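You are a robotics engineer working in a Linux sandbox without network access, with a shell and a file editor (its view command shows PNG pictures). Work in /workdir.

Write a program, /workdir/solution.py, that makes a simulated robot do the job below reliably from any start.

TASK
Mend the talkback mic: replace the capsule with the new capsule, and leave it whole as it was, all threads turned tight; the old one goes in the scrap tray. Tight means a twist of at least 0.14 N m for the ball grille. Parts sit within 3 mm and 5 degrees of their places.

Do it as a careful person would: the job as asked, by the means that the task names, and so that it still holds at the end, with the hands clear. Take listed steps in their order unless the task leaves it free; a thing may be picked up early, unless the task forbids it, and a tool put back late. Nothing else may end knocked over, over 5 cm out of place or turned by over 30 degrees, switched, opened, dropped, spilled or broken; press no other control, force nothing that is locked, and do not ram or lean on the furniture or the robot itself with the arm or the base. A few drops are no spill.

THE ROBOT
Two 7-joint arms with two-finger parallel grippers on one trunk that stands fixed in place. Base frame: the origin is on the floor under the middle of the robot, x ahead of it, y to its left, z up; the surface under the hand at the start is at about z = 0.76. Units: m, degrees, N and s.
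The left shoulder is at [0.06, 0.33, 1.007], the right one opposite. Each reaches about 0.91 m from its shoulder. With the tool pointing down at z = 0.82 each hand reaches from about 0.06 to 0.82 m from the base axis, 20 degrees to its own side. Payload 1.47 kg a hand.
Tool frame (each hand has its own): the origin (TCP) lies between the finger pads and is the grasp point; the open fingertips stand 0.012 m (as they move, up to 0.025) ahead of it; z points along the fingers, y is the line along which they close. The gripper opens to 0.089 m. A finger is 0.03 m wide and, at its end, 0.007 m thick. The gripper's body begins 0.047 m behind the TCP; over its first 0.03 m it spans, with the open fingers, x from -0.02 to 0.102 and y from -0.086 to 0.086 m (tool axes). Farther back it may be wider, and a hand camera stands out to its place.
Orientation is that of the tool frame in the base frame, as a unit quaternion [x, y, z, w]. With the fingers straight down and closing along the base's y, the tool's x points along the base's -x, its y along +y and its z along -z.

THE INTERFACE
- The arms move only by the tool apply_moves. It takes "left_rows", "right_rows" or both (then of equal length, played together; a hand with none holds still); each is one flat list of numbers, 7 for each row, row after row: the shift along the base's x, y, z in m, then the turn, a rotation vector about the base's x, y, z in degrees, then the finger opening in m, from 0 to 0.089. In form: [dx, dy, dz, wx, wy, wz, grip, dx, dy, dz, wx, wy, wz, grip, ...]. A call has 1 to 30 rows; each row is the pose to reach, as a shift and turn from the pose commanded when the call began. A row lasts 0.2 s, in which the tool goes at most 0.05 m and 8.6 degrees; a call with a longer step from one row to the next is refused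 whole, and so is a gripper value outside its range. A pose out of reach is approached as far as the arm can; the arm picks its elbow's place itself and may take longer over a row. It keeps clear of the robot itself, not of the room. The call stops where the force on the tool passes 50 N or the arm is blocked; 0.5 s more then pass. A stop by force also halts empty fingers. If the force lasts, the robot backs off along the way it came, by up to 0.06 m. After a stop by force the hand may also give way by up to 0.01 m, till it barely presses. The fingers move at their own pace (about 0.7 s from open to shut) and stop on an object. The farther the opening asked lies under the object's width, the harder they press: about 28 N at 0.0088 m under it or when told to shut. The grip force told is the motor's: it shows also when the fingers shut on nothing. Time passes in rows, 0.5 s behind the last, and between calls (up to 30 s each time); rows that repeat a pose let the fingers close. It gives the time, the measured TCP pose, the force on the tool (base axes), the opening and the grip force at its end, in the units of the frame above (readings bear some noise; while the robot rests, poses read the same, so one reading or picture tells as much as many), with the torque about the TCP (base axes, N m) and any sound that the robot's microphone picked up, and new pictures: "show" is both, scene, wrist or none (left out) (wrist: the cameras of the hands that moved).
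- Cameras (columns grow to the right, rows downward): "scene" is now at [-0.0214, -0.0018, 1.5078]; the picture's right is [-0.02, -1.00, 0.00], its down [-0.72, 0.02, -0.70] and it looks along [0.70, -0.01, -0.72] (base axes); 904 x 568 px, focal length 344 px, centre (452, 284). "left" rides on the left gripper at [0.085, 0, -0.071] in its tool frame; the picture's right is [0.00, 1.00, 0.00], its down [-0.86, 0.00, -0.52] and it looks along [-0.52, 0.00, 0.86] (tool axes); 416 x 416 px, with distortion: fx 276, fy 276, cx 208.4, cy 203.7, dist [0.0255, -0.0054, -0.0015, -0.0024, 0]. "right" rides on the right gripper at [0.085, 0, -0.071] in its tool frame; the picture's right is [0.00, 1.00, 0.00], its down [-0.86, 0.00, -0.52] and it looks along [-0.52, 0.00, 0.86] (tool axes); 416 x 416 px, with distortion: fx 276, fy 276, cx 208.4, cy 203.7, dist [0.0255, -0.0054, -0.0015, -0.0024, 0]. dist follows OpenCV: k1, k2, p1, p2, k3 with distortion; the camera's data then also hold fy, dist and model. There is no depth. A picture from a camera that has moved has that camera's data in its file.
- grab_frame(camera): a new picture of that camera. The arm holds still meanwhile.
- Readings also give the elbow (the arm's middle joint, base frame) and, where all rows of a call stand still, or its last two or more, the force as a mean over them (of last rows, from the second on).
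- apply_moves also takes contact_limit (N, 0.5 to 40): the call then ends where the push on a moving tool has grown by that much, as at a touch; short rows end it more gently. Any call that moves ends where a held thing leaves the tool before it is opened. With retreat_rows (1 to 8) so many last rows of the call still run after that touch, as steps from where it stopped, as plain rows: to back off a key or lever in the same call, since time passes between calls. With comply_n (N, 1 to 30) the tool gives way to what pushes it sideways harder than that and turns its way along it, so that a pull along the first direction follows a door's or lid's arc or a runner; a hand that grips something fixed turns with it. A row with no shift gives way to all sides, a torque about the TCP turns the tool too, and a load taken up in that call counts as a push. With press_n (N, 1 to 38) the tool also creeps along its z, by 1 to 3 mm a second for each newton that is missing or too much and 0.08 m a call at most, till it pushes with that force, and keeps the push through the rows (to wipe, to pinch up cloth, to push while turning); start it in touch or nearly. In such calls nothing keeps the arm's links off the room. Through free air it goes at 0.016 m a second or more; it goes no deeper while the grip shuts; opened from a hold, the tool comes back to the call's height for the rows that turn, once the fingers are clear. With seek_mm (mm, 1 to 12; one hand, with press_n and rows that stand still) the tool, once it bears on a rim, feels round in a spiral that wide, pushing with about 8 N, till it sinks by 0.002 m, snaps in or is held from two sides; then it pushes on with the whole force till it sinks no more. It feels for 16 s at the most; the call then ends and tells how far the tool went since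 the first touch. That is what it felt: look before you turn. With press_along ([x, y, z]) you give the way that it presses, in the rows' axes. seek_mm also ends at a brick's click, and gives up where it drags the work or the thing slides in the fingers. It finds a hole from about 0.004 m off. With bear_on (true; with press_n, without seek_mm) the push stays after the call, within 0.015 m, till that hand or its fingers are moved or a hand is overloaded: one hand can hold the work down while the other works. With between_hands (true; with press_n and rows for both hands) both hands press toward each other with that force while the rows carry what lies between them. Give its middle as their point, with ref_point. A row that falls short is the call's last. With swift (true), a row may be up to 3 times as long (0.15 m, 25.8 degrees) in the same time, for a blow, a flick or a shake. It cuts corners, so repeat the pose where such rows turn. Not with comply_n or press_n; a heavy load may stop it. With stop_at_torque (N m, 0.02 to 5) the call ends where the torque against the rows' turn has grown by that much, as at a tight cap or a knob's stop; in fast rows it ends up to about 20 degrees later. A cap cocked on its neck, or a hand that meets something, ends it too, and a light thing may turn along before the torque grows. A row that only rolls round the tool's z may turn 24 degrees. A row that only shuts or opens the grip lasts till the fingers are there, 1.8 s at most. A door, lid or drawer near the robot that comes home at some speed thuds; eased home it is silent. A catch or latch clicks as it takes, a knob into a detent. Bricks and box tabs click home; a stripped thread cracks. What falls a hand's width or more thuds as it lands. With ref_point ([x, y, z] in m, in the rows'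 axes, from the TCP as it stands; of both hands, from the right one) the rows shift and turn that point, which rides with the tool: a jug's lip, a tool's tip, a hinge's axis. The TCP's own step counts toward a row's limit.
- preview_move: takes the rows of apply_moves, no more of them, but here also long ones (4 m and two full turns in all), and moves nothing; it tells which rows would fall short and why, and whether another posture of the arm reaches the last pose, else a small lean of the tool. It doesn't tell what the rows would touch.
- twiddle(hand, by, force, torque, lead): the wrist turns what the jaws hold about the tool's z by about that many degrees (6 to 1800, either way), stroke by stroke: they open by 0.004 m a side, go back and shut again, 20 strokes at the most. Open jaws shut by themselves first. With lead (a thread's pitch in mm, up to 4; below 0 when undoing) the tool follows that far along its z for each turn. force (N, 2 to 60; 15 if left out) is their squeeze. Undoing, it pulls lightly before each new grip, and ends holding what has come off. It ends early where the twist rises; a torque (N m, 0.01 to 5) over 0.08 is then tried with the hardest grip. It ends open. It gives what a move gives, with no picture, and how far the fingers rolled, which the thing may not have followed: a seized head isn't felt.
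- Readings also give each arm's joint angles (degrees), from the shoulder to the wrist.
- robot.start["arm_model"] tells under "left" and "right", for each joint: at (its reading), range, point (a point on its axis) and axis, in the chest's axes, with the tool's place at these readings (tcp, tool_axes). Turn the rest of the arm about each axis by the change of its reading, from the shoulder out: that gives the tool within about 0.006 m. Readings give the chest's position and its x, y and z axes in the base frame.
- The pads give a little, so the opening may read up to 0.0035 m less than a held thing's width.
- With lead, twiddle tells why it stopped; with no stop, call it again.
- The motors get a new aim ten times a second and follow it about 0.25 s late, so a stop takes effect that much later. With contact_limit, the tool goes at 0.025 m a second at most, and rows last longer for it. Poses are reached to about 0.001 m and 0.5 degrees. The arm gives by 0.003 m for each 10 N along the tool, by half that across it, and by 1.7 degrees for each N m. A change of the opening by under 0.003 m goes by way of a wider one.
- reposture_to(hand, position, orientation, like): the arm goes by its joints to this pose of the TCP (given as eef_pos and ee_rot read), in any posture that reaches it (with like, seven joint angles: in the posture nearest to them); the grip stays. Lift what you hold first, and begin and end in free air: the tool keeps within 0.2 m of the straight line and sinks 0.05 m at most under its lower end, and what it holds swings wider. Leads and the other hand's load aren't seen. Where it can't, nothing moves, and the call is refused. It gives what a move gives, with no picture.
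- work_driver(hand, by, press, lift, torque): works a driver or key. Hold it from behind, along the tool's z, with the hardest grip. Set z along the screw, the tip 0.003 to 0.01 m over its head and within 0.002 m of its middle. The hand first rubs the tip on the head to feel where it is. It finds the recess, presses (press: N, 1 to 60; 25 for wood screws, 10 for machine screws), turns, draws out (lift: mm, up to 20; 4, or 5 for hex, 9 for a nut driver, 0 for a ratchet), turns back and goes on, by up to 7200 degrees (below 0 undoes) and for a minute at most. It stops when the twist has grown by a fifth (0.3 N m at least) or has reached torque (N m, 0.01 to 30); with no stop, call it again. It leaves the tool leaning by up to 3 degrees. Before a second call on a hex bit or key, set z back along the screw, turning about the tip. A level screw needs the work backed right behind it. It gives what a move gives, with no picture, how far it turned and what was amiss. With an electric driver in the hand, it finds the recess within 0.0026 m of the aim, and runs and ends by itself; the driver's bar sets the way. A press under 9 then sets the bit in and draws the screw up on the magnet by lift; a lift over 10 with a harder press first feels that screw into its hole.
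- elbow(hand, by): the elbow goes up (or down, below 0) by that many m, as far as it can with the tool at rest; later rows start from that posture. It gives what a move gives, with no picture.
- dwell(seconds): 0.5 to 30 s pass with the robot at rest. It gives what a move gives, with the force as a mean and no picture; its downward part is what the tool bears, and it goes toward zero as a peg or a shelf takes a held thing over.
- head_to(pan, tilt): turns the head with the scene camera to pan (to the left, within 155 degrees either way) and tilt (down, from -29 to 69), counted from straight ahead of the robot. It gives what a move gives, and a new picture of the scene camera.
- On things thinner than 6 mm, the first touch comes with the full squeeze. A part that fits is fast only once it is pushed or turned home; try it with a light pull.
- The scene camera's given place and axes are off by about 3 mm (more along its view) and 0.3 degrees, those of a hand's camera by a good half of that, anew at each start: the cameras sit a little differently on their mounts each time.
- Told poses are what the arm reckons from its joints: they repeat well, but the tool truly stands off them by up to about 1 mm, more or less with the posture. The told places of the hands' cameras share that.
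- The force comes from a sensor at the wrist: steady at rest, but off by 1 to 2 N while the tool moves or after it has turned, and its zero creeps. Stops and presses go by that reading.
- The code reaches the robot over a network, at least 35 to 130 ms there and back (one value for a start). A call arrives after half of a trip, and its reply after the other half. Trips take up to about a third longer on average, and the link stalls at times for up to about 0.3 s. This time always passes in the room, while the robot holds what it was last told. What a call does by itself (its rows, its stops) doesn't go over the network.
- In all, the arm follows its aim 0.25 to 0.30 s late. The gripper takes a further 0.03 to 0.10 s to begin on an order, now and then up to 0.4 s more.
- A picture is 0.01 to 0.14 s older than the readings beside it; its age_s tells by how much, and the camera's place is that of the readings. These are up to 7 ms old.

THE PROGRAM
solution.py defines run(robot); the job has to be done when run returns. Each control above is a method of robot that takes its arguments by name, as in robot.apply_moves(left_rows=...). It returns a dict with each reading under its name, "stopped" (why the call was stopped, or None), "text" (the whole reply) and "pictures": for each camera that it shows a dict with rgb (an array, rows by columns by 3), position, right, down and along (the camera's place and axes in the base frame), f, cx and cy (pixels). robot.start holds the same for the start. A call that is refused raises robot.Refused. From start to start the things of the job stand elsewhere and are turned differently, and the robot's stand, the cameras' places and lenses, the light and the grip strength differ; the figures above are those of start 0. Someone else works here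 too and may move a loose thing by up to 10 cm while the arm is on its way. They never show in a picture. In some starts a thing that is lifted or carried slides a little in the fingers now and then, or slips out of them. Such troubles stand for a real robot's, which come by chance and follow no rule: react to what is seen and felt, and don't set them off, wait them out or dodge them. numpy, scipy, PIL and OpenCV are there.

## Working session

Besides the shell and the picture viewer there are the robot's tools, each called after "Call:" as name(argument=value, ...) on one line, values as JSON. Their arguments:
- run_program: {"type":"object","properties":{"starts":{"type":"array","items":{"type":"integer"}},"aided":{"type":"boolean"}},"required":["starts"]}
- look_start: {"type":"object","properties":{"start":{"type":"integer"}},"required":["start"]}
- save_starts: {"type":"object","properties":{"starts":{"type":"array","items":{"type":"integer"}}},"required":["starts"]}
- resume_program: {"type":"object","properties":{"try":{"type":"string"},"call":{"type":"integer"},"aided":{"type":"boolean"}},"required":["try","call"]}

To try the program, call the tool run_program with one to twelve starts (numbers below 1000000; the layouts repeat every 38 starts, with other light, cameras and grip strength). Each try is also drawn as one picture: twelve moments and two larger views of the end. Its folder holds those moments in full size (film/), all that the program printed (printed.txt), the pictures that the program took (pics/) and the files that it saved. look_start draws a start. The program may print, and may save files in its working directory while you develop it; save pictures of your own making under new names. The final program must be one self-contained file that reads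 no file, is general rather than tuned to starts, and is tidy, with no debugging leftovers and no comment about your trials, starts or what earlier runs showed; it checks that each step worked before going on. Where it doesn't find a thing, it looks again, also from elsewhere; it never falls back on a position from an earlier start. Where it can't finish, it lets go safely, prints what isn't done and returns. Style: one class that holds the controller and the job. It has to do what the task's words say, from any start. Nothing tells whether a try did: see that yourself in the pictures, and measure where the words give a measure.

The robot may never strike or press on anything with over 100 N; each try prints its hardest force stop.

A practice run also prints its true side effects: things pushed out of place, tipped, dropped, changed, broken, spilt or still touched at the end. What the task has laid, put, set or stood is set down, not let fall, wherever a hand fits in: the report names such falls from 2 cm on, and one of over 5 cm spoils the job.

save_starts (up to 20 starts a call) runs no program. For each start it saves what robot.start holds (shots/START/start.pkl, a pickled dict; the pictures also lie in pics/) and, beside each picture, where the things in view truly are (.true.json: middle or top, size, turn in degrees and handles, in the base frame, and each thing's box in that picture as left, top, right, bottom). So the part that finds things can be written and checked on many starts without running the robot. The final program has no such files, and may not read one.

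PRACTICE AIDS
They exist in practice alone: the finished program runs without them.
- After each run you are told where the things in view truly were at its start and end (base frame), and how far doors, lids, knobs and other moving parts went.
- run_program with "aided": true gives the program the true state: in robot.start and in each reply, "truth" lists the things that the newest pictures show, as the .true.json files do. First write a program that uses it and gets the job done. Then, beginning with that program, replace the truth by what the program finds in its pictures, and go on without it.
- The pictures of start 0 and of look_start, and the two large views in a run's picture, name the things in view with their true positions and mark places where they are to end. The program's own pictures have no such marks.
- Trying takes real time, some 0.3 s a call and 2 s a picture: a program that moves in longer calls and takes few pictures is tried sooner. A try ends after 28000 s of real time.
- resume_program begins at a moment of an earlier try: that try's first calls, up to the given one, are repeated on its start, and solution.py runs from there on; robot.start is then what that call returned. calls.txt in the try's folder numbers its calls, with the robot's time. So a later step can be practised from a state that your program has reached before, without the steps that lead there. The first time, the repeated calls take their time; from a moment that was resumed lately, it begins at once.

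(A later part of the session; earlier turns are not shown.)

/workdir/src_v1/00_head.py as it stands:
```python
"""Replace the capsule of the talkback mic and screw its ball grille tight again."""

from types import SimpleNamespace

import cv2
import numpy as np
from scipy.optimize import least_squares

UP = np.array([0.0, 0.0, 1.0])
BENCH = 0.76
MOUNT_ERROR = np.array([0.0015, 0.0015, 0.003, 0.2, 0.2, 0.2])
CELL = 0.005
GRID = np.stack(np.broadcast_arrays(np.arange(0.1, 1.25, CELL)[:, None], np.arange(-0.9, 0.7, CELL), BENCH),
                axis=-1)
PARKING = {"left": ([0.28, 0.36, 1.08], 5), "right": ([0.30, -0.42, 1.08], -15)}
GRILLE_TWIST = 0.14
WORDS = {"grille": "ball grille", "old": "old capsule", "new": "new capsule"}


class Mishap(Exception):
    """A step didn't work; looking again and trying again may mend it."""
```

```bash
cd /workdir && cat src/00_head.py src/10_geom.py src/15_hand.py src/20_cam.py src/22_colour.py
```

```text
"""Replace the capsule of the talkback mic and screw its ball grille tight again."""

from contextlib import suppress
from itertools import product
from operator import itemgetter
from types import SimpleNamespace

import cv2
import numpy as np

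UP = np.array([0.0, 0.0, 1.0])
BENCH = 0.76
MOUNT_ERROR = np.array([0.0015, 0.0015, 0.003, 0.2, 0.2, 0.2])
CELL = 0.005
GRID = np.stack(np.broadcast_arrays(np.arange(0.1, 1.25, CELL)[:, None], np.arange(-0.9, 0.7, CELL), BENCH),
                axis=-1)
PARKING = {"left": ([0.28, 0.36, 1.08], 5), "right": ([0.30, -0.42, 1.08], -15)}
EASY_POSTURE = [0, -50, 0, 135, 0, 90, 0]
HAND_CAMERA = np.array([0.085, 0, -0.071])
GRILLE_TWIST = 0.14
THREAD_PITCH = 1.0
WORDS = {"grille": "ball grille", "old": "old capsule", "new": "new capsule"}


class Mishap(Exception):
    """A step didn't work; looking again and trying again may mend it."""


# ---------------------------------------------------------------- geometry

def unit(v):
    return v / np.maximum(np.linalg.norm(v, axis=-1, keepdims=True), 1e-12)


def heading(degrees):
    return np.array([np.cos(np.radians(degrees)), np.sin(np.radians(degrees)), 0.0])


def bearing(v):
    return np.degrees(np.arctan2(v[1], v[0]))


def wrap(degrees):
    return (degrees + 180) % 360 - 180


def angle(a, b):
    return np.degrees(np.arctan2(np.linalg.norm(np.cross(a, b)), a @ b))


def gap(a, b):
    """Distance between two points as seen from above."""
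    return np.hypot(a[0] - b[0], a[1] - b[1])


def at_height(p, z):
    return np.array([p[0], p[1], z])


def turn(rotvec):
    """Rotation matrix of a rotation vector in degrees."""
    return cv2.Rodrigues(np.radians(np.asarray(rotvec, float)))[0]


def turn_of(matrix):
    return np.degrees(cv2.Rodrigues(np.ascontiguousarray(matrix))[0].ravel())


def from_quaternion(q):
    v = np.asarray(q[:3], float)
    return turn(unit(v) * 2 * np.degrees(np.arctan2(np.linalg.norm(v), q[3])))


def swing(a, b):
    """Smallest rotation vector that takes direction a to direction b."""
    return unit(np.cross(a, b)) * angle(a, b)


def frame_round(axis):
    """Axes (as columns) whose third is the given one."""
    first = unit(np.cross(axis, [1, 0, 0] if abs(axis[0]) < 0.9 else [0, 1, 0]))
    return np.column_stack([first, np.cross(axis, first), axis])


def hand_down(yaw, lean=0.0, toward=0.0):
    """Tool axes: fingers down with the camera at yaw, then leaning toward a bearing."""
    return turn(lean * heading(toward - 90)) @ turn(yaw * UP) @ np.diag([1.0, -1.0, -1.0])


def path_between(start, end, long_way, step, step_angle):
    """Tool poses from start to end, with the roll made the short or the long way round."""
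    (p0, r0), (p1, r1) = start, end
    s0, s1 = swing(-UP, r0[:, 2]), swing(-UP, r1[:, 2])
    yaw0, yaw1 = bearing(turn(-s0) @ r0[:, 0]), bearing(turn(-s1) @ r1[:, 0])
    roll = wrap(yaw1 - yaw0)
    if long_way:
        roll -= np.copysign(360, roll)
    count = int(max(np.linalg.norm(p1 - p0) / step,
                    (np.linalg.norm(s1 - s0) + abs(roll)) / step_angle)) + 1
    return [(p0 + k * (p1 - p0), turn(s0 + k * (s1 - s0)) @ hand_down(yaw0 + k * roll))
            for k in np.arange(1, count + 1) / count]


# ---------------------------------------------------------------- the arm

def arm_model(start, hand):
    told = start["arm_model"][hand]
    chest, axes = np.array(start["chest position"]), np.array(start["chest axes"])
    return SimpleNamespace(at=np.array(told["at"]), limits=np.array(told["range"]).T,
                           points=chest + np.array(told["point"]) @ axes,
                           axes=unit(np.array(told["axis"]) @ axes),
                           tcp=chest + np.array(told["tcp"]) @ axes,
                           tool=turn(turn_of((np.array(told["tool_axes"]) @ axes).T)))


def forward(arm, joints):
    """Tool place, tool axes and Jacobian at these joint angles."""
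    r, t, points, axes = np.eye(3), np.zeros(3), [], []
    for point, axis, change in zip(arm.points, arm.axes, joints - arm.at):
        points.append(r @ point + t)
        axes.append(r @ axis)
        r = r @ turn(axis * change)
        t = points[-1] - r @ point
    tcp, axes = r @ arm.tcp + t, np.array(axes)
    return tcp, r @ arm.tool, np.vstack([np.cross(axes, tcp - points).T, 0.3 * axes.T])


def follow(arm, joints, poses):
    """Joint angles after the tool has followed these poses, or None where the arm can't."""
    for p, r in poses:
        before = joints
        for _ in range(8):
            tcp, tool, jacobian = forward(arm, joints)
            error = np.r_[p - tcp, 0.3 * np.radians(turn_of(r @ tool.T))]
            if np.linalg.norm(error) < 5e-4:
                break
            joints = joints + np.degrees(
                jacobian.T @ np.linalg.solve(jacobian @ jacobian.T + 2e-4 * np.eye(6), error))
        else:
            return None
        low, high = np.minimum(arm.limits[0] + 4, before), np.maximum(arm.limits[1] - 4, before)
        if (joints < low).any() or (joints > high).any() or abs(joints - before).max() > 45:
            return None
    return joints


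def route(arm, joints, start, end):
    """(long_way, joint angles at the end) of a way that the arm can go, or None."""
    for long_way in (False, True):
        reached = follow(arm, joints, path_between(start, end, long_way, 0.06, 15))
        if reached is not None:
            return long_way, reached
    return None


def fingertip(opening):
    """How far the fingertips stand ahead of the TCP."""
    return np.interp(opening, [0.026, 0.052, 0.07, 0.089], [0.0245, 0.022, 0.018, 0.012])


def finger_boxes(opening):
    """Boxes (low and high corner, tool axes) round the fingers and their links."""
    half, tip = opening / 2, fingertip(opening)
    one_side = np.array([[[-0.015, half, tip - 0.02], [0.015, half + 0.008, tip]],
                         [[-0.015, half, tip - 0.04], [0.015, half + 0.014, tip - 0.02]],
                         [[-0.018, half, -0.047], [0.018, half + 0.03, tip - 0.04]]])
    return [*one_side, *(one_side * [1, -1, 1])]


def fill_box(box, spacing):
    ticks = [np.linspace(a, b, int(abs(b - a) / spacing) + 2) for a, b in zip(*box)]
    return np.stack(np.meshgrid(*ticks), axis=-1).reshape(-1, 3)


def hand_points(opening):
    """Points all over the fingers, the gripper's body, its camera and the wrist (tool axes)."""
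    body = [[[-0.025, -0.075, -0.08], [0.025, 0.075, -0.047]],
            [[0.025, -0.045, -0.1], [0.102, 0.045, -0.047]],
            [[-0.042, -0.05, -0.3], [0.042, 0.05, -0.08]]]
    return np.vstack([fill_box(box, 0.008) for box in finger_boxes(opening)]
                     + [fill_box(box, 0.022) for box in body])


def clearance(points, poses, heights):
    """How far these points of the tool stay above a map of heights, over all the poses."""
    placed = np.vstack([p + points @ r.T for p, r in poses])
    cells = np.clip(np.int32((placed[:, :2] - GRID[0, 0, :2]) / CELL + 0.5), 0, np.array(heights.shape) - 1)
    return (placed[:, 2] - BENCH - heights[cells[:, 0], cells[:, 1]]).min()


def moved(pose, shift):
    return pose[0] + shift, pose[1]


def backed(pose, distance):
    return moved(pose, -distance * pose[1][:, 2])


# ---------------------------------------------------------------- cameras

def make_view(picture, tool_axes=np.eye(3)):
    """A picture with its camera; colours are relative to the wood of the bench."""
    rgb = cv2.GaussianBlur(picture["rgb"].astype(np.float32), (0, 0), 0.7)
    red, green, blue = rgb.transpose(2, 0, 1) + 1
    woody = (red > 50) & (red < 250) & (abs(green / red - 0.73) < 0.18) & (blue / red < 0.6)
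    wood = np.median(rgb[woody], axis=0) if woody.mean() > 0.03 else np.float32([150, 110, 55])
    colour = rgb / wood
    r, g, b = colour.transpose(2, 0, 1)
    view = SimpleNamespace(
        rgb=picture["rgb"], colour=colour, materials=material_maps(colour), clear=np.ones_like(r),
        contrast=np.dstack([0.6 * r, 2 * (g - r), 0.7 * (b - r)]),
        told_eye=np.array(picture["position"]), tool_axes=tool_axes,
        told_axes=np.array([picture["right"], picture["down"], picture["along"]]),
        focal=np.array([picture["f"], picture.get("fy", picture["f"])]),
        middle=np.array([picture["cx"], picture["cy"]]), size=np.array(rgb.shape[1::-1]),
        distortion=np.array(picture.get("dist", np.zeros(5)), float))
    return remount(view, np.zeros(6))


def remount(view, mount):
    """Correct the camera's told place by a shift (m) and a turn (degrees) in tool axes."""
    view.eye = view.told_eye + view.tool_axes @ mount[:3]
    view.axes = view.told_axes @ turn(view.tool_axes @ mount[3:]).T
    return view


def distort(view, flat):
    x, y = flat[..., 0], flat[..., 1]
    k1, k2, p1, p2, k3 = view.distortion
    rr = np.minimum(x * x + y * y, 2.0)
    gain = 1 + rr * (k1 + rr * (k2 + rr * k3))
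    return np.stack([x * gain + 2 * p1 * x * y + p2 * (rr + 2 * x * x),
                     y * gain + 2 * p2 * x * y + p1 * (rr + 2 * y * y)], axis=-1)


def project(view, points):
    d = (np.asarray(points) - view.eye) @ view.axes.T
    return view.middle + view.focal * distort(view, d[..., :2] / np.maximum(d[..., 2:], 1e-3))


def rays(view, pixels):
    flat = seen = (np.asarray(pixels) - view.middle) / view.focal
    for _ in range(3):
        flat = flat + seen - distort(view, flat)
    return unit(flat @ view.axes[:2] + view.axes[2])


def on_level(view, pixels, z):
    d = rays(view, pixels)
    return view.eye + d * (z - view.eye[2]) / np.minimum(d[..., 2:], -1e-3)


def sample(image, pixels):
    """Interpolated values of an image; zero outside it."""
    grid = np.float32(pixels).reshape(len(pixels), -1, 2)
    values = cv2.remap(image, grid[..., 0], grid[..., 1], cv2.INTER_LINEAR)
    return values.reshape(pixels.shape[:-1] + image.shape[2:])


def cover(view, points):
    """The pixels of the convex body round these points, with a small border."""
    hull = cv2.convexHull(np.int32(np.clip(project(view, points), -2000, 2000)))
    mask = cv2.fillConvexPoly(np.zeros(view.clear.shape, np.uint8), hull, 1)
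    return cv2.polylines(mask, [hull], True, 1, 7) > 0


def hide(view, points):
    view.clear[cover(view, points)] = 0


def between(x, a, b, c=1e3, d=2e3):
    """1 from b to c, fading to 0 at a and at d."""
    return np.clip(np.minimum((x - a) / (b - a), (d - x) / (d - c)), 0, 1)


def material_maps(colour):
    """How well each pixel suits each material, from 0 to 1."""
    r, g, b = np.log(colour + 0.02).transpose(2, 0, 1)
    green, blue, light = g - r, b - r, (r + g) / 2
    maps = {
        "wood": between(green, -0.2, -0.1, 0.12, 0.2) * between(blue, -0.45, -0.3, 0.22, 0.38)
        * between(light, -1.9, -1.4),
        "slate": between(blue, 0.35, 0.6, 1.05, 1.3) * between(-light, 0.1, 0.5),
        "mesh": between(blue, 0.25, 0.45, 0.8, 0.95) * between(light, -1.5, -1.1),
        "blue": between(blue - green, 0.1, 0.5) * between(blue - 1.6 * green, -0.05, 0.2)
        * between(blue, 0.1, 0.4) * between(light, -2.3, -1.8),
        "brown": between(green, -0.75, -0.55, -0.2, -0.08) * between(-light, 0.2, 0.6),
        "black": np.maximum(between(-light, 0.7, 1.2), between(blue, 0.15, 0.4) * between(-light, 0, 0.7))
        * between(-blue, -1.2, -0.8),
        "gold": between(green, -0.25, -0.12) * between(light, -1.6, -1.1)
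        * np.maximum(between(-blue, -0.6, -0.1), between(light, 0.1, 0.4)),
        "grey": between(green, -0.1, 0.0, 0.3, 0.4) * between(blue, -0.1, 0.15, 0.8, 1.0),
        "red": between(-green, 0.45, 0.7),
    }
    maps["ground"] = np.max([maps["wood"], maps["red"], 0.7 * maps["grey"] * between(light, -0.9, -0.5)], axis=0)
    return maps
```

```bash
cd /workdir && cat src/25_lathe.py src/30_parts.py src/35_find.py src/40_grips.py
```

```text
def lathe(rows, colour, steady=(0,), leaning=()):
    """A turned part from rows of radius (mm), height (mm) and the material from there on.

    steady are the tilts at which it rests by itself, leaning those at which it needs a prop.
    """
    profile = np.array([row[:2] for row in rows], float) / 1000
    middle = (profile[:, 1].min() + profile[:, 1].max()) / 2
    return SimpleNamespace(profile=profile, materials=[row[2] for row in rows[:-1]], colour=colour,
                           steady=steady, leaning=leaning, middle=middle,
                           radius=np.linalg.norm(profile - [0, middle], axis=1).max())


def cast(shape, origin, directions):
    """Distance to the part along each ray, and the segment hit; all in the part's own axes."""
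    (r0, h0), (r1, h1) = shape.profile[:-1].T, shape.profile[1:].T
    rise = np.where(abs(h1 - h0) < 1e-6, 1e-6, h1 - h0)
    slope, dz = (r1 - r0) / rise, directions[:, 2:]
    radius = r0 + slope * (origin[2] - h0)
    a = 1 - dz ** 2 - (slope * dz) ** 2
    b = (directions[:, :2] @ origin[:2])[:, None] - radius * slope * dz
    c = origin[:2] @ origin[:2] - radius ** 2
    with np.errstate(all="ignore"):
        root = np.sqrt(b * b - a * c)
        t = np.stack([(-b - root) / a, (-b + root) / a])
        along = (origin[2] + t * dz - h0) / rise
        t = np.where((along >= 0) & (along <= 1) & (t > 0), t, np.inf).min(axis=0)
    return t.min(axis=1), t.argmin(axis=1)


def surface(shape, places):
    """Points of the part from rows of (place along the profile, angle round the axis)."""
    radius, height = (np.interp(places[:, 0], np.arange(len(column)), column)
                      for column in shape.profile.T)
    return np.column_stack([radius * np.cos(places[:, 1]), radius * np.sin(places[:, 1]), height])


def outline(shape, origin, spacing=0.002):
    """Places on the part's visible edges, and neighbours of them along these edges."""
    profile = shape.profile
    steps = np.diff(profile, axis=0)
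    normals = unit(steps[:, ::-1] * [1, -1])
    facing = normals[:, 0] * np.hypot(*origin[:2])
    limit = ((profile[:-1] - [0, origin[2]]) * normals).sum(axis=1)
    rows = []
    for i in range(1, len(steps)):
        around = np.linspace(-np.pi, np.pi, int(2 * np.pi * profile[i, 0] / spacing) + 1, False)
        below, above = (facing[j] * np.cos(around) > limit[j] for j in (i - 1, i))
        marked = shape.materials[i - 1] != shape.materials[i]
        rows += [(i, t, 0, 0.01) for t in around[(below != above) | (below & above & marked)]]
    for i in np.flatnonzero(abs(limit) < abs(facing)):
        count = max(1, round(np.linalg.norm(steps[i]) / spacing))
        rows += [(i + (k + 0.5) / count, side * np.arccos(limit[i] / facing[i]), 0.01, 0)
                 for k in range(count) for side in (-1, 1)]
    rows = np.array(rows) + [0, np.arctan2(origin[1], origin[0]), 0, 0]
    offsets = surface(shape, rows) - origin
    rows = rows[cast(shape, origin, unit(offsets))[0] > np.linalg.norm(offsets, axis=1) - 0.002]
    return rows[:, :2], rows[:, :2] + rows[:, 2:]


def find_edges(view, pixels, normals, reach):
    """Offset along each normal to the most likely edge nearby, and that edge's strength."""
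    offsets = np.arange(-reach - 1, reach + 1.01, 0.5)
    line = pixels[:, None] + offsets[:, None] * normals[:, None]
    along = normals[:, None, ::-1] * [1, -1]
    values = sum(sample(view.contrast, line + k * along) for k in (-1.5, 0, 1.5)) / 3
    slope, offsets = np.linalg.norm(values[:, 2:] - values[:, :-2], axis=2), offsets[1:-1]
    best = np.clip((slope * np.exp(-0.5 * (offsets / reach) ** 2)).argmax(axis=1), 1, len(offsets) - 2)
    before, peak, after = (slope[np.arange(len(best)), best + k] for k in (-1, 0, 1))
    is_peak = (peak >= before) & (peak >= after)
    fraction = 0.25 * (before - after) / np.minimum(before - 2 * peak + after, -1e-6)
    return offsets[best] + fraction * is_peak, peak * is_peak


def capsule_rows(side, top):
    return [(0, -15.5, "brass"), (5.5, -15.5, "brass"), (5.5, -6, "black"), (13, -6, "black"),
            (13, 0.9, side), (13, 14.5, side), (12, 15.5, side), (10.1, 15.5, top), (0, 15.5, None)]


def raised(rows, by):
    return [(radius, height + by, material) for radius, height, material in rows]


STAND = [(0, 0, "slate"), (50.6, 0, "slate"), (50.6, 10.5, "slate"), (49.1, 13.9, "slate"),
         (8.4, 25.3, "chrome"), (8.4, 37.2, "slate"), (17.8, 52.2, "slate"), (20.1, 84.6, "chrome")]
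NECK = [(20.1, 86.7, "chrome"), (16, 86.7, "chrome"), (16, 96, "chrome")]
SOCKET = [(6.5, 96, "black"), (6.5, 87, "black"), (0, 87, None)]
COLLAR = [(0, 22, "black"), (17.8, 5, "black"), (17.8, -14, "chrome"), (17.8, -26, "rim"),
          (20.1, -26, "chrome")]
BALL = [(20.1, -14.1, "mesh"), (26, -3.1, "chrome"), (26.3, -3.1, "chrome"), (26.3, 5.1, "mesh")] + [
    (25.6 * np.cos(a), 0.6 + 25.6 * np.sin(a), "mesh") for a in np.radians(np.linspace(20, 90, 7))]
OLD, NEW = capsule_rows("brown", "grey"), capsule_rows("blue", "gold")

PARTS = {"grille": lathe(COLLAR + BALL, "mesh", (0, 180), (30, 60, 90, 120, 150)),
         "old": lathe(OLD, "brown", (0, 90, 180), (30, 60, 120, 150)),
         "new": lathe(NEW, "blue", (0, 90, 180), (30, 60, 120, 150))}
SEAT = {"grille": 0.114, "old": 0.1025, "new": 0.1025}
MIC_WITH = {"grille": lathe(STAND + raised(BALL, 114), "slate"),
            "old": lathe(STAND + NECK + raised(OLD[3:], 102.5), "slate"),
            "new": lathe(STAND + NECK + raised(NEW[3:], 102.5), "slate"),
            None: lathe(STAND + NECK + SOCKET, "slate")}
TRAY = np.array([0.11, 0.09, 0.024])


# ---------------------------------------------------------------- finding things

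def thing_at(centre, axis=UP, score=0.0):
    return SimpleNamespace(centre=np.array(centre, float), axis=np.array(axis, float), score=score, edges=0)


def ranked(things):
    return sorted(things, key=lambda thing: -thing.score)


def best_of(things):
    return ranked(things)[0]


def disc(centre, radius):
    """The cells of the bench's grid round a point."""
    return np.linalg.norm(GRID[..., :2] - centre[:2], axis=-1) < radius


def bench_round(wood, point):
    """The cells of the bench: the hull of the stretch of wood round a point on it."""
    labels = cv2.connectedComponents(cv2.erode(np.uint8(wood), np.ones((3, 3))))[1]
    top = np.uint8(labels == 1 + np.bincount(labels[disc(point, 0.2)], minlength=2)[1:].argmax())
    return cv2.fillConvexPoly(top, cv2.convexHull(cv2.findNonZero(top)), 1) > 0


def resting_poses(shape, tilts):
    """(height, axis) of a thing that rests on the bench at one of these tilts."""
    radii, heights = shape.profile.T
    return [(BENCH + (radii * np.sin(tilt) - heights * np.cos(tilt)).max(),
             np.cos(tilt) * UP + np.sin(tilt) * heading(yaw))
            for tilt in np.radians(tilts) for yaw in np.linspace(0, 360, int(1 + 11.5 * np.sin(tilt)), False)]


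def match(view, shape, thing, slack=0.0):
    """How well the colours suit the thing (0 to 1), at the best shift across the view up to slack."""
    middle, cell = thing.centre + shape.middle * thing.axis, shape.radius / 14
    across = frame_round(unit(middle - view.eye))
    margin = int(slack / cell)
    ticks = cell * np.arange(-18 - margin, 19 + margin)
    patch = middle + ticks[:, None, None] * across[:, 0] + ticks[:, None] * across[:, 1]
    own, inner = frame_round(thing.axis), patch[margin:margin + 37, margin:margin + 37].reshape(-1, 3)
    depth, segment = cast(shape, (view.eye - thing.centre) @ own, unit(inner - view.eye) @ own)
    inside = np.isfinite(depth).reshape(37, 37)
    drawn = np.where(inside, np.array(shape.materials)[segment].reshape(37, 37), "")
    near, far = (cv2.dilate(np.uint8(inside), np.ones((k, k))) for k in (3, 7))
    pixels = project(view, patch)
    clear = sample(view.clear, pixels)

    def suits(material, region):
        seen, good = (cv2.matchTemplate(clear * weight, np.float32(region), cv2.TM_CCORR)
                      for weight in (1, sample(view.materials[material], pixels)))
        return good / np.maximum(seen, 1), np.maximum(seen, 0)

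    known = sorted(set(shape.materials) & set(view.materials))
    shares, seen = np.swapaxes([suits(m, drawn == m) for m in known], 0, 1)
    weights = np.sqrt(seen) / np.maximum(np.sqrt(seen).sum(axis=0), 1e-3)
    score = np.exp((weights * np.log(np.maximum(0.1 + 0.9 * shares, 0.1))).sum(axis=0))
    score *= 0.4 + 0.6 * suits("ground", far - near)[0]
    score *= between(suits(shape.colour, inside)[1] / max(inside.sum(), 1), 0.3, 0.6)
    i, j = np.unravel_index(score.argmax(), score.shape)
    return float(score[i, j]), cell * (across[:, 0] * (i - margin) + across[:, 1] * (j - margin))


def drawn_edges(view, shape, centre, own):
    """Points of the thing's outline in its own axes, their pixels, and the normals there."""
    points, beside = (surface(shape, places) for places in outline(shape, (view.eye - centre) @ own))
    pixels = project(view, centre + points @ own.T)
    return points, pixels, unit(project(view, centre + beside @ own.T) - pixels)[:, ::-1] * [1, -1]


def edge_support(view, shape, centre, own):
    """The share of the outline on which the picture has an edge that runs the same way."""
    _, pixels, normals = drawn_edges(view, shape, centre, own)
    along = normals[:, ::-1] * [1, -1]

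    def change(step):
        return np.max([np.linalg.norm(sample(view.contrast, pixels + k * normals + step)
                                      - sample(view.contrast, pixels + k * normals - step), axis=1)
                       for k in (-0.5, 0.5)], axis=0)

    across, clear = change(normals), sample(view.clear, pixels)
    support = between(across, 0.02, 0.05) * between(across / (change(along) + 1e-3), 1.2, 2.5)
    return (support * clear).sum() / max(clear.sum(), 1)


def fit(views, shape, thing, shifts, tilts, axes=np.eye(3), mount=None, reach=0.004):
    """Fit the thing's outline to the edges in the views, and score the result.

    shifts (m) and tilts (degrees) are the likely errors of its pose along and about the axes.
    If a camera mount is given, that is fitted too and the result holds it.
    """
    def posed(x):
        if mount is not None:
            for view in views:
                remount(view, mount + x[6:] * MOUNT_ERROR)
        return (thing.centre + axes @ (x[:3] * shifts),
                turn(axes @ (x[3:6] * tilts)) @ frame_round(thing.axis))

    def misses(x):
        centre, own = posed(x)
        return np.concatenate([((project(view, centre + points @ own.T) - edges) * normals).sum(axis=1)
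                               for view, (points, edges, normals) in zip(views, found)])

    x = np.zeros(6 if mount is None else 12)
    for narrowing in (1, 0.7, 0.5, 0.3, 0.2, 0):
        centre, own = posed(x)
        found, weights, widths = [], [], []
        for view in views:
            points, pixels, normals = drawn_edges(view, shape, centre, own)
            width = 2 + narrowing * reach * view.focal[0] / np.linalg.norm(centre - view.eye)
            offsets, strength = find_edges(view, pixels, normals, round(width))
            keep = (sample(view.clear, pixels) > 0.99) & (strength > 0.025)
            found.append((points[keep], (pixels + offsets[:, None] * normals)[keep], normals[keep]))
            weights += [min(1, 40 / max(keep.sum(), 1)) / 0.5 ** 2] * keep.sum()
            widths += [width / 4] * keep.sum()
        if len(weights) < 12:
            return thing_at(thing.centre, thing.axis)
        miss = misses(x)
        slopes = np.column_stack([misses(x + 0.01 * e) - miss for e in np.eye(len(x))]) / 0.01
        step = np.zeros_like(x)
        for _ in range(4):
            weighted = slopes.T * (weights / (1 + ((miss + slopes @ step) / widths) ** 2))
            step = -np.linalg.solve(weighted @ slopes + np.eye(len(x)), weighted @ miss + x)
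        x += step
    centre, own = posed(x)
    result = thing_at(centre, own[:, 2])
    result.edges = np.mean([edge_support(view, shape, centre, own) for view in views])
    result.colours = np.mean([match(view, shape, result)[0] for view in views])
    result.score = result.edges * result.colours
    if mount is not None:
        result.mount = mount + x[6:] * MOUNT_ERROR
    return result


def fit_resting(views, shape, thing):
    """Fit a thing that stands, lies or leans on the bench, in the tray or in the holder."""
    if not shape.leaning:
        return fit(views, shape, thing, [0.01, 0.01, 0.0003], [0, 0, 0])
    if min(abs(angle(thing.axis, UP) - tilt) for tilt in shape.steady) < 5:
        return fit(views, shape, thing, [0.01, 0.01, 0.002], [1, 1, 20])
    thing = fit(views, shape, thing, [0.01, 0.01, 0.003], [12, 12, 20])
    thing.score *= 0.9
    return thing


def seeds(view, shape, around, within):
    """Points near the bench, round a place, where the picture has a patch of the thing's colour."""
    cell = shape.radius / 6
    ticks = np.arange(-within - 10 * cell, within + 10 * cell, cell)
    level = BENCH + (min(shape.radius, 0.026) if shape.leaning else 0.01)
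    grid = np.stack(np.broadcast_arrays(around[0] + ticks[:, None], around[1] + ticks, level), axis=-1)
    share = sample(view.materials[shape.colour] * view.clear, project(view, grid))
    blobs = cv2.GaussianBlur(share, (0, 0), 3) - cv2.GaussianBlur(share, (0, 0), 7)
    peaks = (blobs == cv2.dilate(blobs, np.ones((7, 7)))) & (blobs > 0.04)
    peaks &= np.hypot(ticks[:, None], ticks) < within
    return grid[peaks][np.argsort(-blobs[peaks])][:12]


def guesses_at(view, shape, seed, tilts):
    """The three resting poses near a point that suit the colours best."""
    guesses = [thing_at(at_height(seed, height), axis) for height, axis in resting_poses(shape, tilts)]
    for slack, kept in ((0.8, 6), (0.25, 3)):
        for thing in guesses:
            thing.score, shift = match(view, shape, thing, slack * shape.radius)
            sight = thing.centre + shape.middle * thing.axis + shift - view.eye
            thing.centre += shift - sight * shift[2] / sight[2]
        guesses = ranked(guesses)[:kept]
    return guesses


def spot(view, shape, around, within):
    """The likeliest poses of a thing at rest near a point, best first."""
    places, found = seeds(view, shape, around, within), []
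    for tilts in filter(None, (shape.steady, shape.leaning)):
        groups = sorted((guesses_at(view, shape, place, tilts) for place in places),
                        key=lambda group: -group[0].score)[:4]
        found += [fit_resting([view], shape, thing) for group in groups for thing in group if thing.score > 0.35]
        if any(thing.score > 0.62 for thing in found):
            break
        places = [group[0].centre for group in groups]
    return ranked(found)


def crossing(views, things):
    """The first thing, moved along its line of sight to where the second view sees the second."""
    first, second = (thing.centre - view.eye for view, thing in zip(views, things))
    lengths = np.linalg.lstsq(np.column_stack([first, -second]), views[1].eye - views[0].eye, rcond=None)[0]
    return thing_at(views[0].eye + np.clip(lengths[0], 0.8, 1.05) * first, things[0].axis)


def pin_down(views, shape, sightings):
    """The pose that suits all the views best, starting from what each of them suggests."""
    guesses = [thing for things in sightings for thing in things[:3]]
    if len(views) > 1 and all(sightings):
        guesses.append(crossing(views, [things[0] for things in sightings]))
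    best = best_of(fit_resting(views, shape, guess) for guess in guesses)
    if best.score > 0.62:
        return best
    return best_of([best] + [fit_resting(views, shape, thing_at(best.centre, axis))
                             for _, axis in resting_poses(shape, shape.steady + shape.leaning)])


def fit_held(view, shape, before, r):
    """Fit a part that may have slid between the fingers since it was last seen."""
    guesses = [thing_at(before.centre + slide * way, before.axis)
               for way in ([r[:, 2], -UP] if r[2, 2] > -0.95 else [r[:, 2]])
               for slide in np.arange(-0.004, 0.025, 0.004)]
    return best_of(fit([view], shape, guess, [0.0015, 0.0005, 0.003], [0.5, 4, 0.5], r) for guess in guesses)


def spot_tray(view):
    """The red tray's middle and the bearing of its long side, if the view shows all of it."""
    red = cv2.morphologyEx(np.uint8(view.materials["red"] > 0.5), cv2.MORPH_CLOSE, np.ones((3, 3)))
    whole = cv2.erode(view.clear, np.ones((3, 3)), borderValue=0)
    best = None
    for contour in cv2.findContours(red, cv2.RETR_EXTERNAL, cv2.CHAIN_APPROX_NONE)[0]:
        pixels = contour[:, 0].astype(float)
        if len(pixels) < 60 or sample(whole, pixels).min() < 0.5:
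            continue
        rim = np.float32(on_level(view, pixels, BENCH + TRAY[2] / 2)[:, :2] * 1000)
        middle, sides, yaw = cv2.minAreaRect(rim)
        squareness = cv2.contourArea(cv2.convexHull(rim)) / max(sides[0] * sides[1], 1)
        score = squareness - abs(np.sort(sides)[::-1] - TRAY[:2] * 1000 - 8).sum() / 300
        if score > 0.72 and (best is None or score > best.score):
            best = thing_at([middle[0] / 1000, middle[1] / 1000, BENCH],
                            heading(yaw + 90 * (sides[1] > sides[0])), score)
    return best


def fit_seated(view, name, mic):
    """Fit a part on top of the mic, seated or standing proud of its seat."""
    guesses = [thing_at(mic.centre + (SEAT[name] + proud) * UP) for proud in (0, 0.004, 0.008)]
    return best_of(fit([view], PARTS[name], guess, [0.001, 0.001, 0.003], [2, 2, 0]) for guess in guesses)


def tray_coordinates(tray, points):
    """Distances of points from the tray's middle, along its long and its short side."""
    return abs((points - tray.centre) @ np.column_stack([tray.axis, np.cross(UP, tray.axis)]))


def area_not_red(view, tray):
    """The area (m^2) of the largest patch inside the tray that isn't the tray's own red."""
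    ticks = np.arange(-0.07, 0.07, 0.001)
    level = tray.centre + np.stack(np.broadcast_arrays(ticks[:, None], ticks, TRAY[2]), axis=-1)
    inside = (tray_coordinates(tray, level) < TRAY[:2] / 2 - 0.006).all(axis=-1)
    other = np.maximum(view.materials["grey"], view.materials["wood"]) * view.clear
    patches = np.uint8(inside & (sample(other, project(view, level)) > 0.5))
    patches = cv2.morphologyEx(patches, cv2.MORPH_OPEN, np.ones((3, 3)))
    return cv2.connectedComponentsWithStats(patches)[2][1:, cv2.CC_STAT_AREA].max(initial=0) * 1e-6


# ---------------------------------------------------------------- grips

GRIP_WIDTH = {"grille": 0.052, "old": 0.026, "new": 0.026}


def grip_turns(name, thing):
    """(cost, tool axes) of grips with level jaws: across the part's axis, or on a capsule's ends."""
    grips = []
    for yaw, lean in product(bearing(thing.axis) + np.arange(0, 360, 15), (-26, -14, 0, 12, 24, 36, 48)):
        r = hand_down(yaw, lean, yaw)
        _, askew, along = thing.axis @ r
        if abs(askew) < 0.45:
            upturned = name == "grille" and along > -0.3
            grips.append((abs(lean) / 25 + 5 * abs(askew) + 4 * upturned, r))
        elif abs(askew) > 0.98 and name != "grille":
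            grips.append((abs(lean) / 25 + 2, r))
    return grips


def grip_pose(name, thing, r):
    """Tool pose with the axes r that grips a part, leaving a capsule's foot free where r allows."""
    if name == "grille":
        return thing.centre - 0.005 * r[:, 2], r
    _, sideways, along = thing.axis @ r
    tips = thing.centre + 0.011 * r[:, 2]
    if along < 0.1 and abs(sideways) < 0.5:
        across = r[:, 2] - along * thing.axis
        tips = thing.centre + (0.015 * np.linalg.norm(across) - 0.0035) * thing.axis + 0.0105 * across
    p = tips - fingertip(0) * r[:, 2]
    corners = p + np.vstack([fill_box(box, 1) for box in finger_boxes(GRIP_WIDTH[name])]) @ r.T
    return p + max(0, BENCH + 0.0025 - corners[:, 2].min()) * UP, r


def in_tool(pose, thing):
    return thing_at((thing.centre - pose[0]) @ pose[1], thing.axis @ pose[1])


def in_room(pose, thing):
    return thing_at(pose[0] + pose[1] @ thing.centre, pose[1] @ thing.axis)


def holding_pose(held, aim, r):
    """Tool pose with axes near r that brings the held part to the aim's centre and axis."""
    r = turn(swing(r @ held.axis, aim.axis)) @ r
    return aim.centre - r @ held.centre, r


def part_points(shape, thing):
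    places = np.array(list(product(range(len(shape.profile)), np.arange(16) * np.pi / 8)))
    return thing.centre + surface(shape, places) @ frame_round(thing.axis).T
```

```bash
cd /workdir && sed -n 1,380p src/50_class.py
```

```text
# ---------------------------------------------------------------- the controller and the job

class MicMender:
    """Drives the robot through the repair; what it does next follows from what it sees."""

    def __init__(self, robot):
        self.robot, self.now, self.hand = robot, robot.start, "right"
        self.arms = {hand: arm_model(robot.start, hand) for hand in PARKING}
        self.opening = dict.fromkeys(PARKING, 0.089)
        self.holds = dict.fromkeys(PARKING)
        self.mounts = {hand: np.zeros(6) for hand in PARKING}
        self.wood = np.zeros(GRID.shape[:2], bool)
        self.bench = np.zeros(GRID.shape[:2], bool)
        self.mic = self.tray = self.top = None
        self.on_mic = "grille"
        self.loose = {}
        self.screwed = 0
        self.surveyed = self.snapped = self.swapped = self.scrapped = self.tight = False

    # -- readings

    @property
    def held(self):
        """The part in the working hand, in tool axes, or None."""
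        return self.holds[self.hand]

    def read(self, what):
        return np.array(self.now[f"{self.hand}_{what}"])

    def tool(self):
        return self.read("eef_pos"), from_quaternion(self.read("ee_rot"))

    def outward(self, point):
        """Bearing of a point from the working arm's shoulder."""
        return bearing(point - self.arms[self.hand].points[0])

    def seat(self, name, lift=0.0):
        """A part's place on the mic."""
        return thing_at(self.mic.centre + (SEAT[name] + lift) * UP)

    def take_reply(self, reply):
        """Keep the readings, and listen for a capsule that snaps in or pops out."""
        self.now = reply
        heard = reply["text"].partition("heard:")[2]
        if "snap" in heard or "pop" in heard:
            self.snapped = heard.rfind("snap") > heard.rfind("pop")

    # -- obstacles

    def obstacles(self, without=None):
        """Height maps of the things of the job, and of the clutter (whatever isn't seen as wood)."""
        known, clutter = np.zeros(self.wood.shape, np.float32), self.bench & ~self.wood

        def mark(region, height):
            known[region] = np.maximum(known[region], height)
            clutter[region] = False

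        for radius, height in ((0.065, 0), (0.056, 0.016), (0.04, 0.025), (0.026, 0.096)):
            mark(disc(self.mic.centre, radius), height)
        if self.on_mic and self.on_mic != without:
            mark(disc(self.mic.centre, GRIP_WIDTH[self.on_mic] / 2 + CELL),
                 SEAT[self.on_mic] + PARTS[self.on_mic].profile[:, 1].max())
        if self.tray:
            beyond = (tray_coordinates(self.tray, GRID) - TRAY[:2] / 2).max(axis=-1)
            mark(beyond < 0.012, 0)
            mark(abs(beyond) < 0.006, TRAY[2])
        for name, thing in self.loose.items():
            radius = PARTS[name].radius
            mark(disc(thing.centre, radius + 0.008), 0)
            if name != without:
                mark(disc(thing.centre, radius), thing.centre[2] - BENCH + radius)
        clutter = cv2.morphologyEx(np.uint8(clutter), cv2.MORPH_OPEN, np.ones((3, 3)))
        bulk = cv2.distanceTransform(clutter, cv2.DIST_L2, 3) * CELL
        return known, cv2.dilate(clutter * np.minimum(0.04 + bulk, 0.12), np.ones((3, 3)))

    def body(self):
        """Points of the working hand and of what it holds."""
        if self.held:
            part = part_points(PARTS[self.held.name], self.held)
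            return np.vstack([hand_points(self.read("width")), part])
        return hand_points(self.opening[self.hand])

    def free_spot(self, hands=()):
        """A place on bare wood near the mic and within easy reach, far from all things and edges."""
        free = self.bench & (np.maximum(*self.obstacles()) == 0)
        room, inland = (cv2.distanceTransform(np.uint8(area), cv2.DIST_L2, 5) * CELL
                        for area in (free, self.bench))
        cost = (np.linalg.norm(GRID - self.mic.centre, axis=-1)
                - 5 * np.minimum(room, 0.085) - np.minimum(inland, 0.25))
        for hand in {"right", self.hand, *hands}:
            reach = np.linalg.norm((GRID - self.arms[hand].points[0])[..., :2], axis=-1)
            cost += 5 * np.maximum(abs(reach - 0.54) - 0.1, 0)
        return GRID[np.unravel_index(cost.argmin(), cost.shape)]

    # -- moving

    def play(self, poses, **options):
        """Send the tool through the poses; tell why it stopped early, or None."""
        for first in range(0, len(poses), 28):
            (p0, r0), part = self.tool(), poses[first:first + 28]
            rows = [float(x) for p, r in part + part[-1:]
                    for x in (*(p - p0), *turn_of(r @ r0.T), self.opening[self.hand])]
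            self.take_reply(self.robot.apply_moves(**{f"{self.hand}_rows": rows}, **options))
            stopped = self.now["stopped"]
            if self.held:
                self.check_hold()
            if stopped:
                return stopped
        return None

    def check_hold(self):
        name = self.held.name
        if self.now["stopped"]:
            self.take_reply(self.robot.dwell(seconds=0.6))
        if self.read("width") < 0.6 * GRIP_WIDTH[name]:
            self.loose[name] = thing_at(at_height(self.tool()[0], BENCH + 0.02))
            self.holds[self.hand] = None
            raise Mishap(f"the {WORDS[name]} slipped out of the fingers")

    def move(self, pose, step=0.02, **options):
        """Go straight to a pose nearby."""
        return self.play(path_between(self.tool(), pose, False, step, 6), **options)

    def settle(self, pose):
        if np.linalg.norm(self.tool()[0] - pose[0]) > 0.0004:
            self.move(pose)

    def set_fingers(self, opening):
        self.opening[self.hand] = min(float(opening), 0.089)
        self.play([self.tool()] * 3)

    def reaches(self, *poses):
        """Whether the arm can go from where it is through these poses."""
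        joints, start = self.read("joint angles"), self.tool()
        for pose in poses:
            way = route(self.arms[self.hand], joints, start, pose)
            if way is None:
                return False
            joints, start = way[1], pose
        return True

    def way_to(self, end):
        """Poses of the lowest way to the end pose that clears everything on the bench, or None."""
        start, body, arm = self.tool(), self.body(), self.arms[self.hand]
        heights = np.maximum(*self.obstacles()) if self.mic else np.full(self.wood.shape, 0.2)
        least = [min(0.015, clearance(body, [pose], heights) - 0.003) for pose in (start, end)]

        def over(pose, level, inward):
            if level <= pose[0][2]:
                return pose
            return at_height(pose[0], level) - inward * heading(self.outward(pose[0])), pose[1]

        for level, inward in product(np.arange(0.80, 1.13, 0.04), (0, 0.07)):
            stops = [start, over(start, level, inward), over(end, level, inward), end]
            joints, poses = self.read("joint angles"), []
            for a, b, margin in zip(stops, stops[1:], (least[0], 0.015, least[1])):
                if a is b:
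                    continue
                way = clearance(body, [a, b], heights) >= margin and route(arm, joints, a, b)
                leg = way and path_between(a, b, way[0], 0.03, 7)
                if not way or clearance(body, leg, heights) < margin:
                    break
                joints, poses = way[1], poses + leg
            else:
                return poses
        return None

    def travel(self, pose, poses=None):
        poses = poses or self.way_to(pose)
        if poses is None:
            raise Mishap("there is no free way for the arm")
        if self.play(poses) or np.linalg.norm(self.tool()[0] - pose[0]) > 0.006:
            raise Mishap("the arm didn't get where it was sent")

    def park(self):
        """Take the hand out of the way, unwinding the arm if no plain way leads there."""
        (place, yaw), (p, r) = PARKING[self.hand], self.tool()
        pose = (np.array(place), hand_down(yaw))
        if np.linalg.norm(p - place) < 0.01:
            return
        if poses := self.way_to(pose):
            self.travel(pose, poses)
        else:
            self.move((at_height(p, place[2]) - 0.07 * heading(self.outward(p)), r))
            self.take_reply(self.robot.reposture_to(hand=self.hand, position=place, like=EASY_POSTURE,
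                                                    orientation=[*heading(yaw / 2).tolist(), 0.0]))

    def change_hand(self, hand):
        if hand != self.hand:
            self.park()
            self.hand = hand

    def touch_down(self, depth):
        """Lower the tool gently until it bears on something; tell whether it does."""
        return bool(self.move(moved(self.tool(), -depth * UP), 0.004, contact_limit=4))

    def reach_round(self, name, pose):
        """Bring the open fingers round a part, gently for the last stretch."""
        self.move(backed(pose, 0.038))
        if self.move(pose, 0.005, contact_limit=5):
            raise Mishap(f"the fingers met something on the way to the {WORDS[name]}")

    # -- looking

    def look(self):
        """A picture of the working hand's camera, which also tells how a held part sits."""
        picture = self.robot.grab_frame(camera=self.hand)["pictures"][self.hand]
        p, r = self.tool()
        view = remount(make_view(picture, r), self.mounts[self.hand])
        for box in finger_boxes(self.read("width")):
            hide(view, p + fill_box(box, 1) @ r.T)
        if self.held:
            shape = PARTS[self.held.name]
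            thing = fit_held(view, shape, in_room((p, r), self.held), r)
            if thing.edges > 0.6:
                self.note_held(self.held.name, thing)
            self.held.seen = thing.edges > 0.6
            hide(view, part_points(shape, in_room((p, r), self.held)))
        else:
            self.note_wood(view)
        return view

    def discount_mic(self, view, name):
        """Keep the mic in a view from being taken for a part, or from spoiling its outline."""
        points = part_points(MIC_WITH[self.on_mic], self.mic)
        low = points[:, 2] < BENCH + 0.03
        hide(view, points[~low])
        if name == "grille":
            hide(view, points[low])
        view.materials["ground"][cover(view, points[low])] = 1
        return view

    def note_wood(self, view):
        self.wood |= sample(view.materials["wood"] * view.clear, project(view, GRID)) > 0.6

    def look_at(self, point, distance=0.08, unlike=(), slant=25):
        """Look at a point from a free place, from another direction than the views in unlike."""
        known, body, out = self.obstacles()[0], self.body(), self.outward(point)
        now = wrap(bearing(self.tool()[1][:, 0]) - out)
        options = []
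        for spin, lean, farther in product(range(-150, 151, 30), (0, 15, 30, 45), (0, 0.04, 0.08, 0.14)):
            r = hand_down(out + spin, lean, out)
            p = point - r @ [0.015, 0, distance + farther]
            eye = p + r @ HAND_CAMERA
            if all(angle(eye - point, view.eye - point) > 28 for view in unlike):
                cost = (lean / 40 + farther / 0.06 + abs(spin) / 300 + abs(spin - now) / 300
                        + max(0, slant - angle(eye - point, UP)) / 10)
                options.append((cost, (p, r), eye))
        for _, pose, eye in sorted(options, key=itemgetter(0)):
            sight = point + np.arange(0.055, 0.2, 0.005)[:, None] * unit(eye - point)
            if (clearance(sight, [(0, np.eye(3))], known) > 0 and clearance(body, [pose], known) > 0.018
                    and self.reaches(pose) and (poses := self.way_to(pose))):
                self.travel(pose, poses)
                return self.look()
        return None

    def survey(self):
        """Find the bench, the mic and the tray with the head, then calibrate the hand's camera."""
        for self.hand in ("left", "right"):
            self.park()
        for pan in (0, -20, 20):
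            view = make_view(self.robot.head_to(pan=pan, tilt=48)["pictures"]["scene"])
            self.note_wood(view)
            mics = [mic for mic in spot(view, MIC_WITH["grille"], [0.62, 0], 0.5) if mic.score > 0.3]
            self.mic, self.tray = mics[0] if mics else self.mic, self.tray or spot_tray(view)
            if self.mic and self.tray:
                break
        if not self.mic:
            raise Mishap("the mic isn't in sight")
        self.bench = bench_round(self.wood, self.mic.centre)
        self.calibrate()
        self.surveyed = True

    def calibrate(self):
        """Work out how the hand's camera sits on its mount, from several views of the mic."""
        views = [self.inspect_mic()]
        for _ in range(3):
            views += filter(None, [self.look_at(self.seat("grille").centre, unlike=views)])
        mic = self.mic
        for reach in (0.008, 0.004):
            mic = fit(views, MIC_WITH["grille"], mic, [0.01, 0.01, 0.0003], [0, 0, 0],
                      mount=np.zeros(6), reach=reach)
        if mic.score < 0.65:
            raise Mishap("the views of the mic don't agree")
        self.mic, self.mounts[self.hand] = mic, mic.mount
        found = [thing for view in views
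                 for thing in spot(remount(view, mic.mount), PARTS["new"], mic.centre, 0.3)]
        if found:
            self.loose["new"] = best_of(found)

    def read_mic(self, view):
        """Update the mic's place and what is on top of it; tell whether the view shows that well."""
        guesses = [self.mic]
        for _ in range(2):
            mic = best_of(fit_resting([view], *case) for case in product(MIC_WITH.values(), guesses))
            if mic.score > 0.6:
                break
            guesses = [mic] + spot(view, MIC_WITH[self.on_mic], self.mic.centre, 0.2)[:2]
        if mic.score < 0.35:
            return False
        shift, self.mic = gap(mic.centre, self.mic.centre), mic
        if mic.score < 0.6 or shift > 0.02:
            return False
        tops = {name: fit_seated(view, name, mic) for name in PARTS}
        name = max(tops, key=lambda name: tops[name].score)
        self.on_mic, self.top = (name, tops[name]) if tops[name].score > 0.4 else (None, None)
        self.loose.pop(self.on_mic, None)
        return True

    def inspect_mic(self):
        """Look at the mic until a view shows it well; return that view."""
        views = []
        for distance in (0.095, 0.095, 0.2, 0.095, 0.2, 0.095):
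            top = self.mic.centre + (0.11 if self.on_mic == "grille" else 0.09) * UP
            view = self.look_at(top, distance, unlike=views[-1:])
            if view and self.read_mic(view):
                return view
            views += filter(None, [view])
        raise Mishap("the mic isn't where it was")

    def check_mic(self):
        """Measure the mic once more from where the hand is; it must not have moved."""
        mic = fit_resting([self.look()], MIC_WITH[self.on_mic], self.mic)
        if mic.score < 0.5 or gap(mic.centre, self.mic.centre) > 0.004:
            raise Mishap("the mic has moved")
        self.mic = mic

    def find_tray(self):
        """Look at the tray and note its place; return the view."""
        middle = (self.tray or self.mic).centre
        for place in [middle] * 2 + [middle + 0.14 * heading(a) for a in range(90, 450, 60)]:
            view = self.look_at(place, 0.17, slant=0)
            if view and (tray := spot_tray(view)):
                self.tray = tray
                return view
        raise Mishap("the scrap tray isn't in sight")

    def look_for(self, name, point, **options):
        """No view or one view of a place where a loose part may be."""
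        view = self.look_at(point, **options)
        return [self.discount_mic(view, name)] if view else []

    def locate(self, name):
        """Find a loose part, in ever wider rounds, and measure it from two directions."""
        shape, last = PARTS[name], at_height(self.loose.get(name, self.mic).centre, BENCH + 0.015)
        places = [last] + [last + radius * heading(a) for radius, step in ((0.16, 72), (0.34, 36))
                           for a in range(0, 360, step)]
        places = [place for place in places if self.bench[disc(place, 0.02)].any()]
        leads, tried = [self.loose[name]] if name in self.loose else [], []
        for _ in range(32):
            leads = [lead for lead in ranked(leads)
                     if sum(gap(lead.centre, point) < 0.02 for point in tried) < 1 + (lead.score > 0.45)]
            if leads:
                point = leads.pop(0).centre
                tried.append(point)
                views = self.look_for(name, point)
                sightings = [spot(view, shape, point, 0.04) for view in views]
                if any(thing.score > 0.3 for things in sightings for thing in things):
                    views += self.look_for(name, sightings[0][0].centre, unlike=views)
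                    sightings += [spot(view, shape, sightings[0][0].centre, 0.03) for view in views[1:]]
                    if (thing := pin_down(views, shape, sightings)).score > 0.47:
                        self.loose[name] = thing
                        return thing
            elif places:
                point = places.pop(0)
                views = self.look_for(name, point, distance=0.2, slant=0)
            else:
                break
            leads += [thing for view in views[-1:] for thing in spot(view, shape, point, 0.25)
                      if thing.score > 0.33 and self.bench[disc(thing.centre, 0.01)].any()]
        raise Mishap(f"the {WORDS[name]} isn't in sight")

    def look_again(self, name):
        """Measure a loose part once more from where the hand is; it must not have moved."""
        before, view = self.loose[name], self.discount_mic(self.look(), name)
        thing = fit([view], PARTS[name], before, [0.002, 0.002, 0.0003], [0.5, 0.5, 5])
        if thing.score < 0.35 or gap(thing.centre, before.centre) > 0.005:
            raise Mishap(f"the {WORDS[name]} has moved")
        self.loose[name] = thing
```

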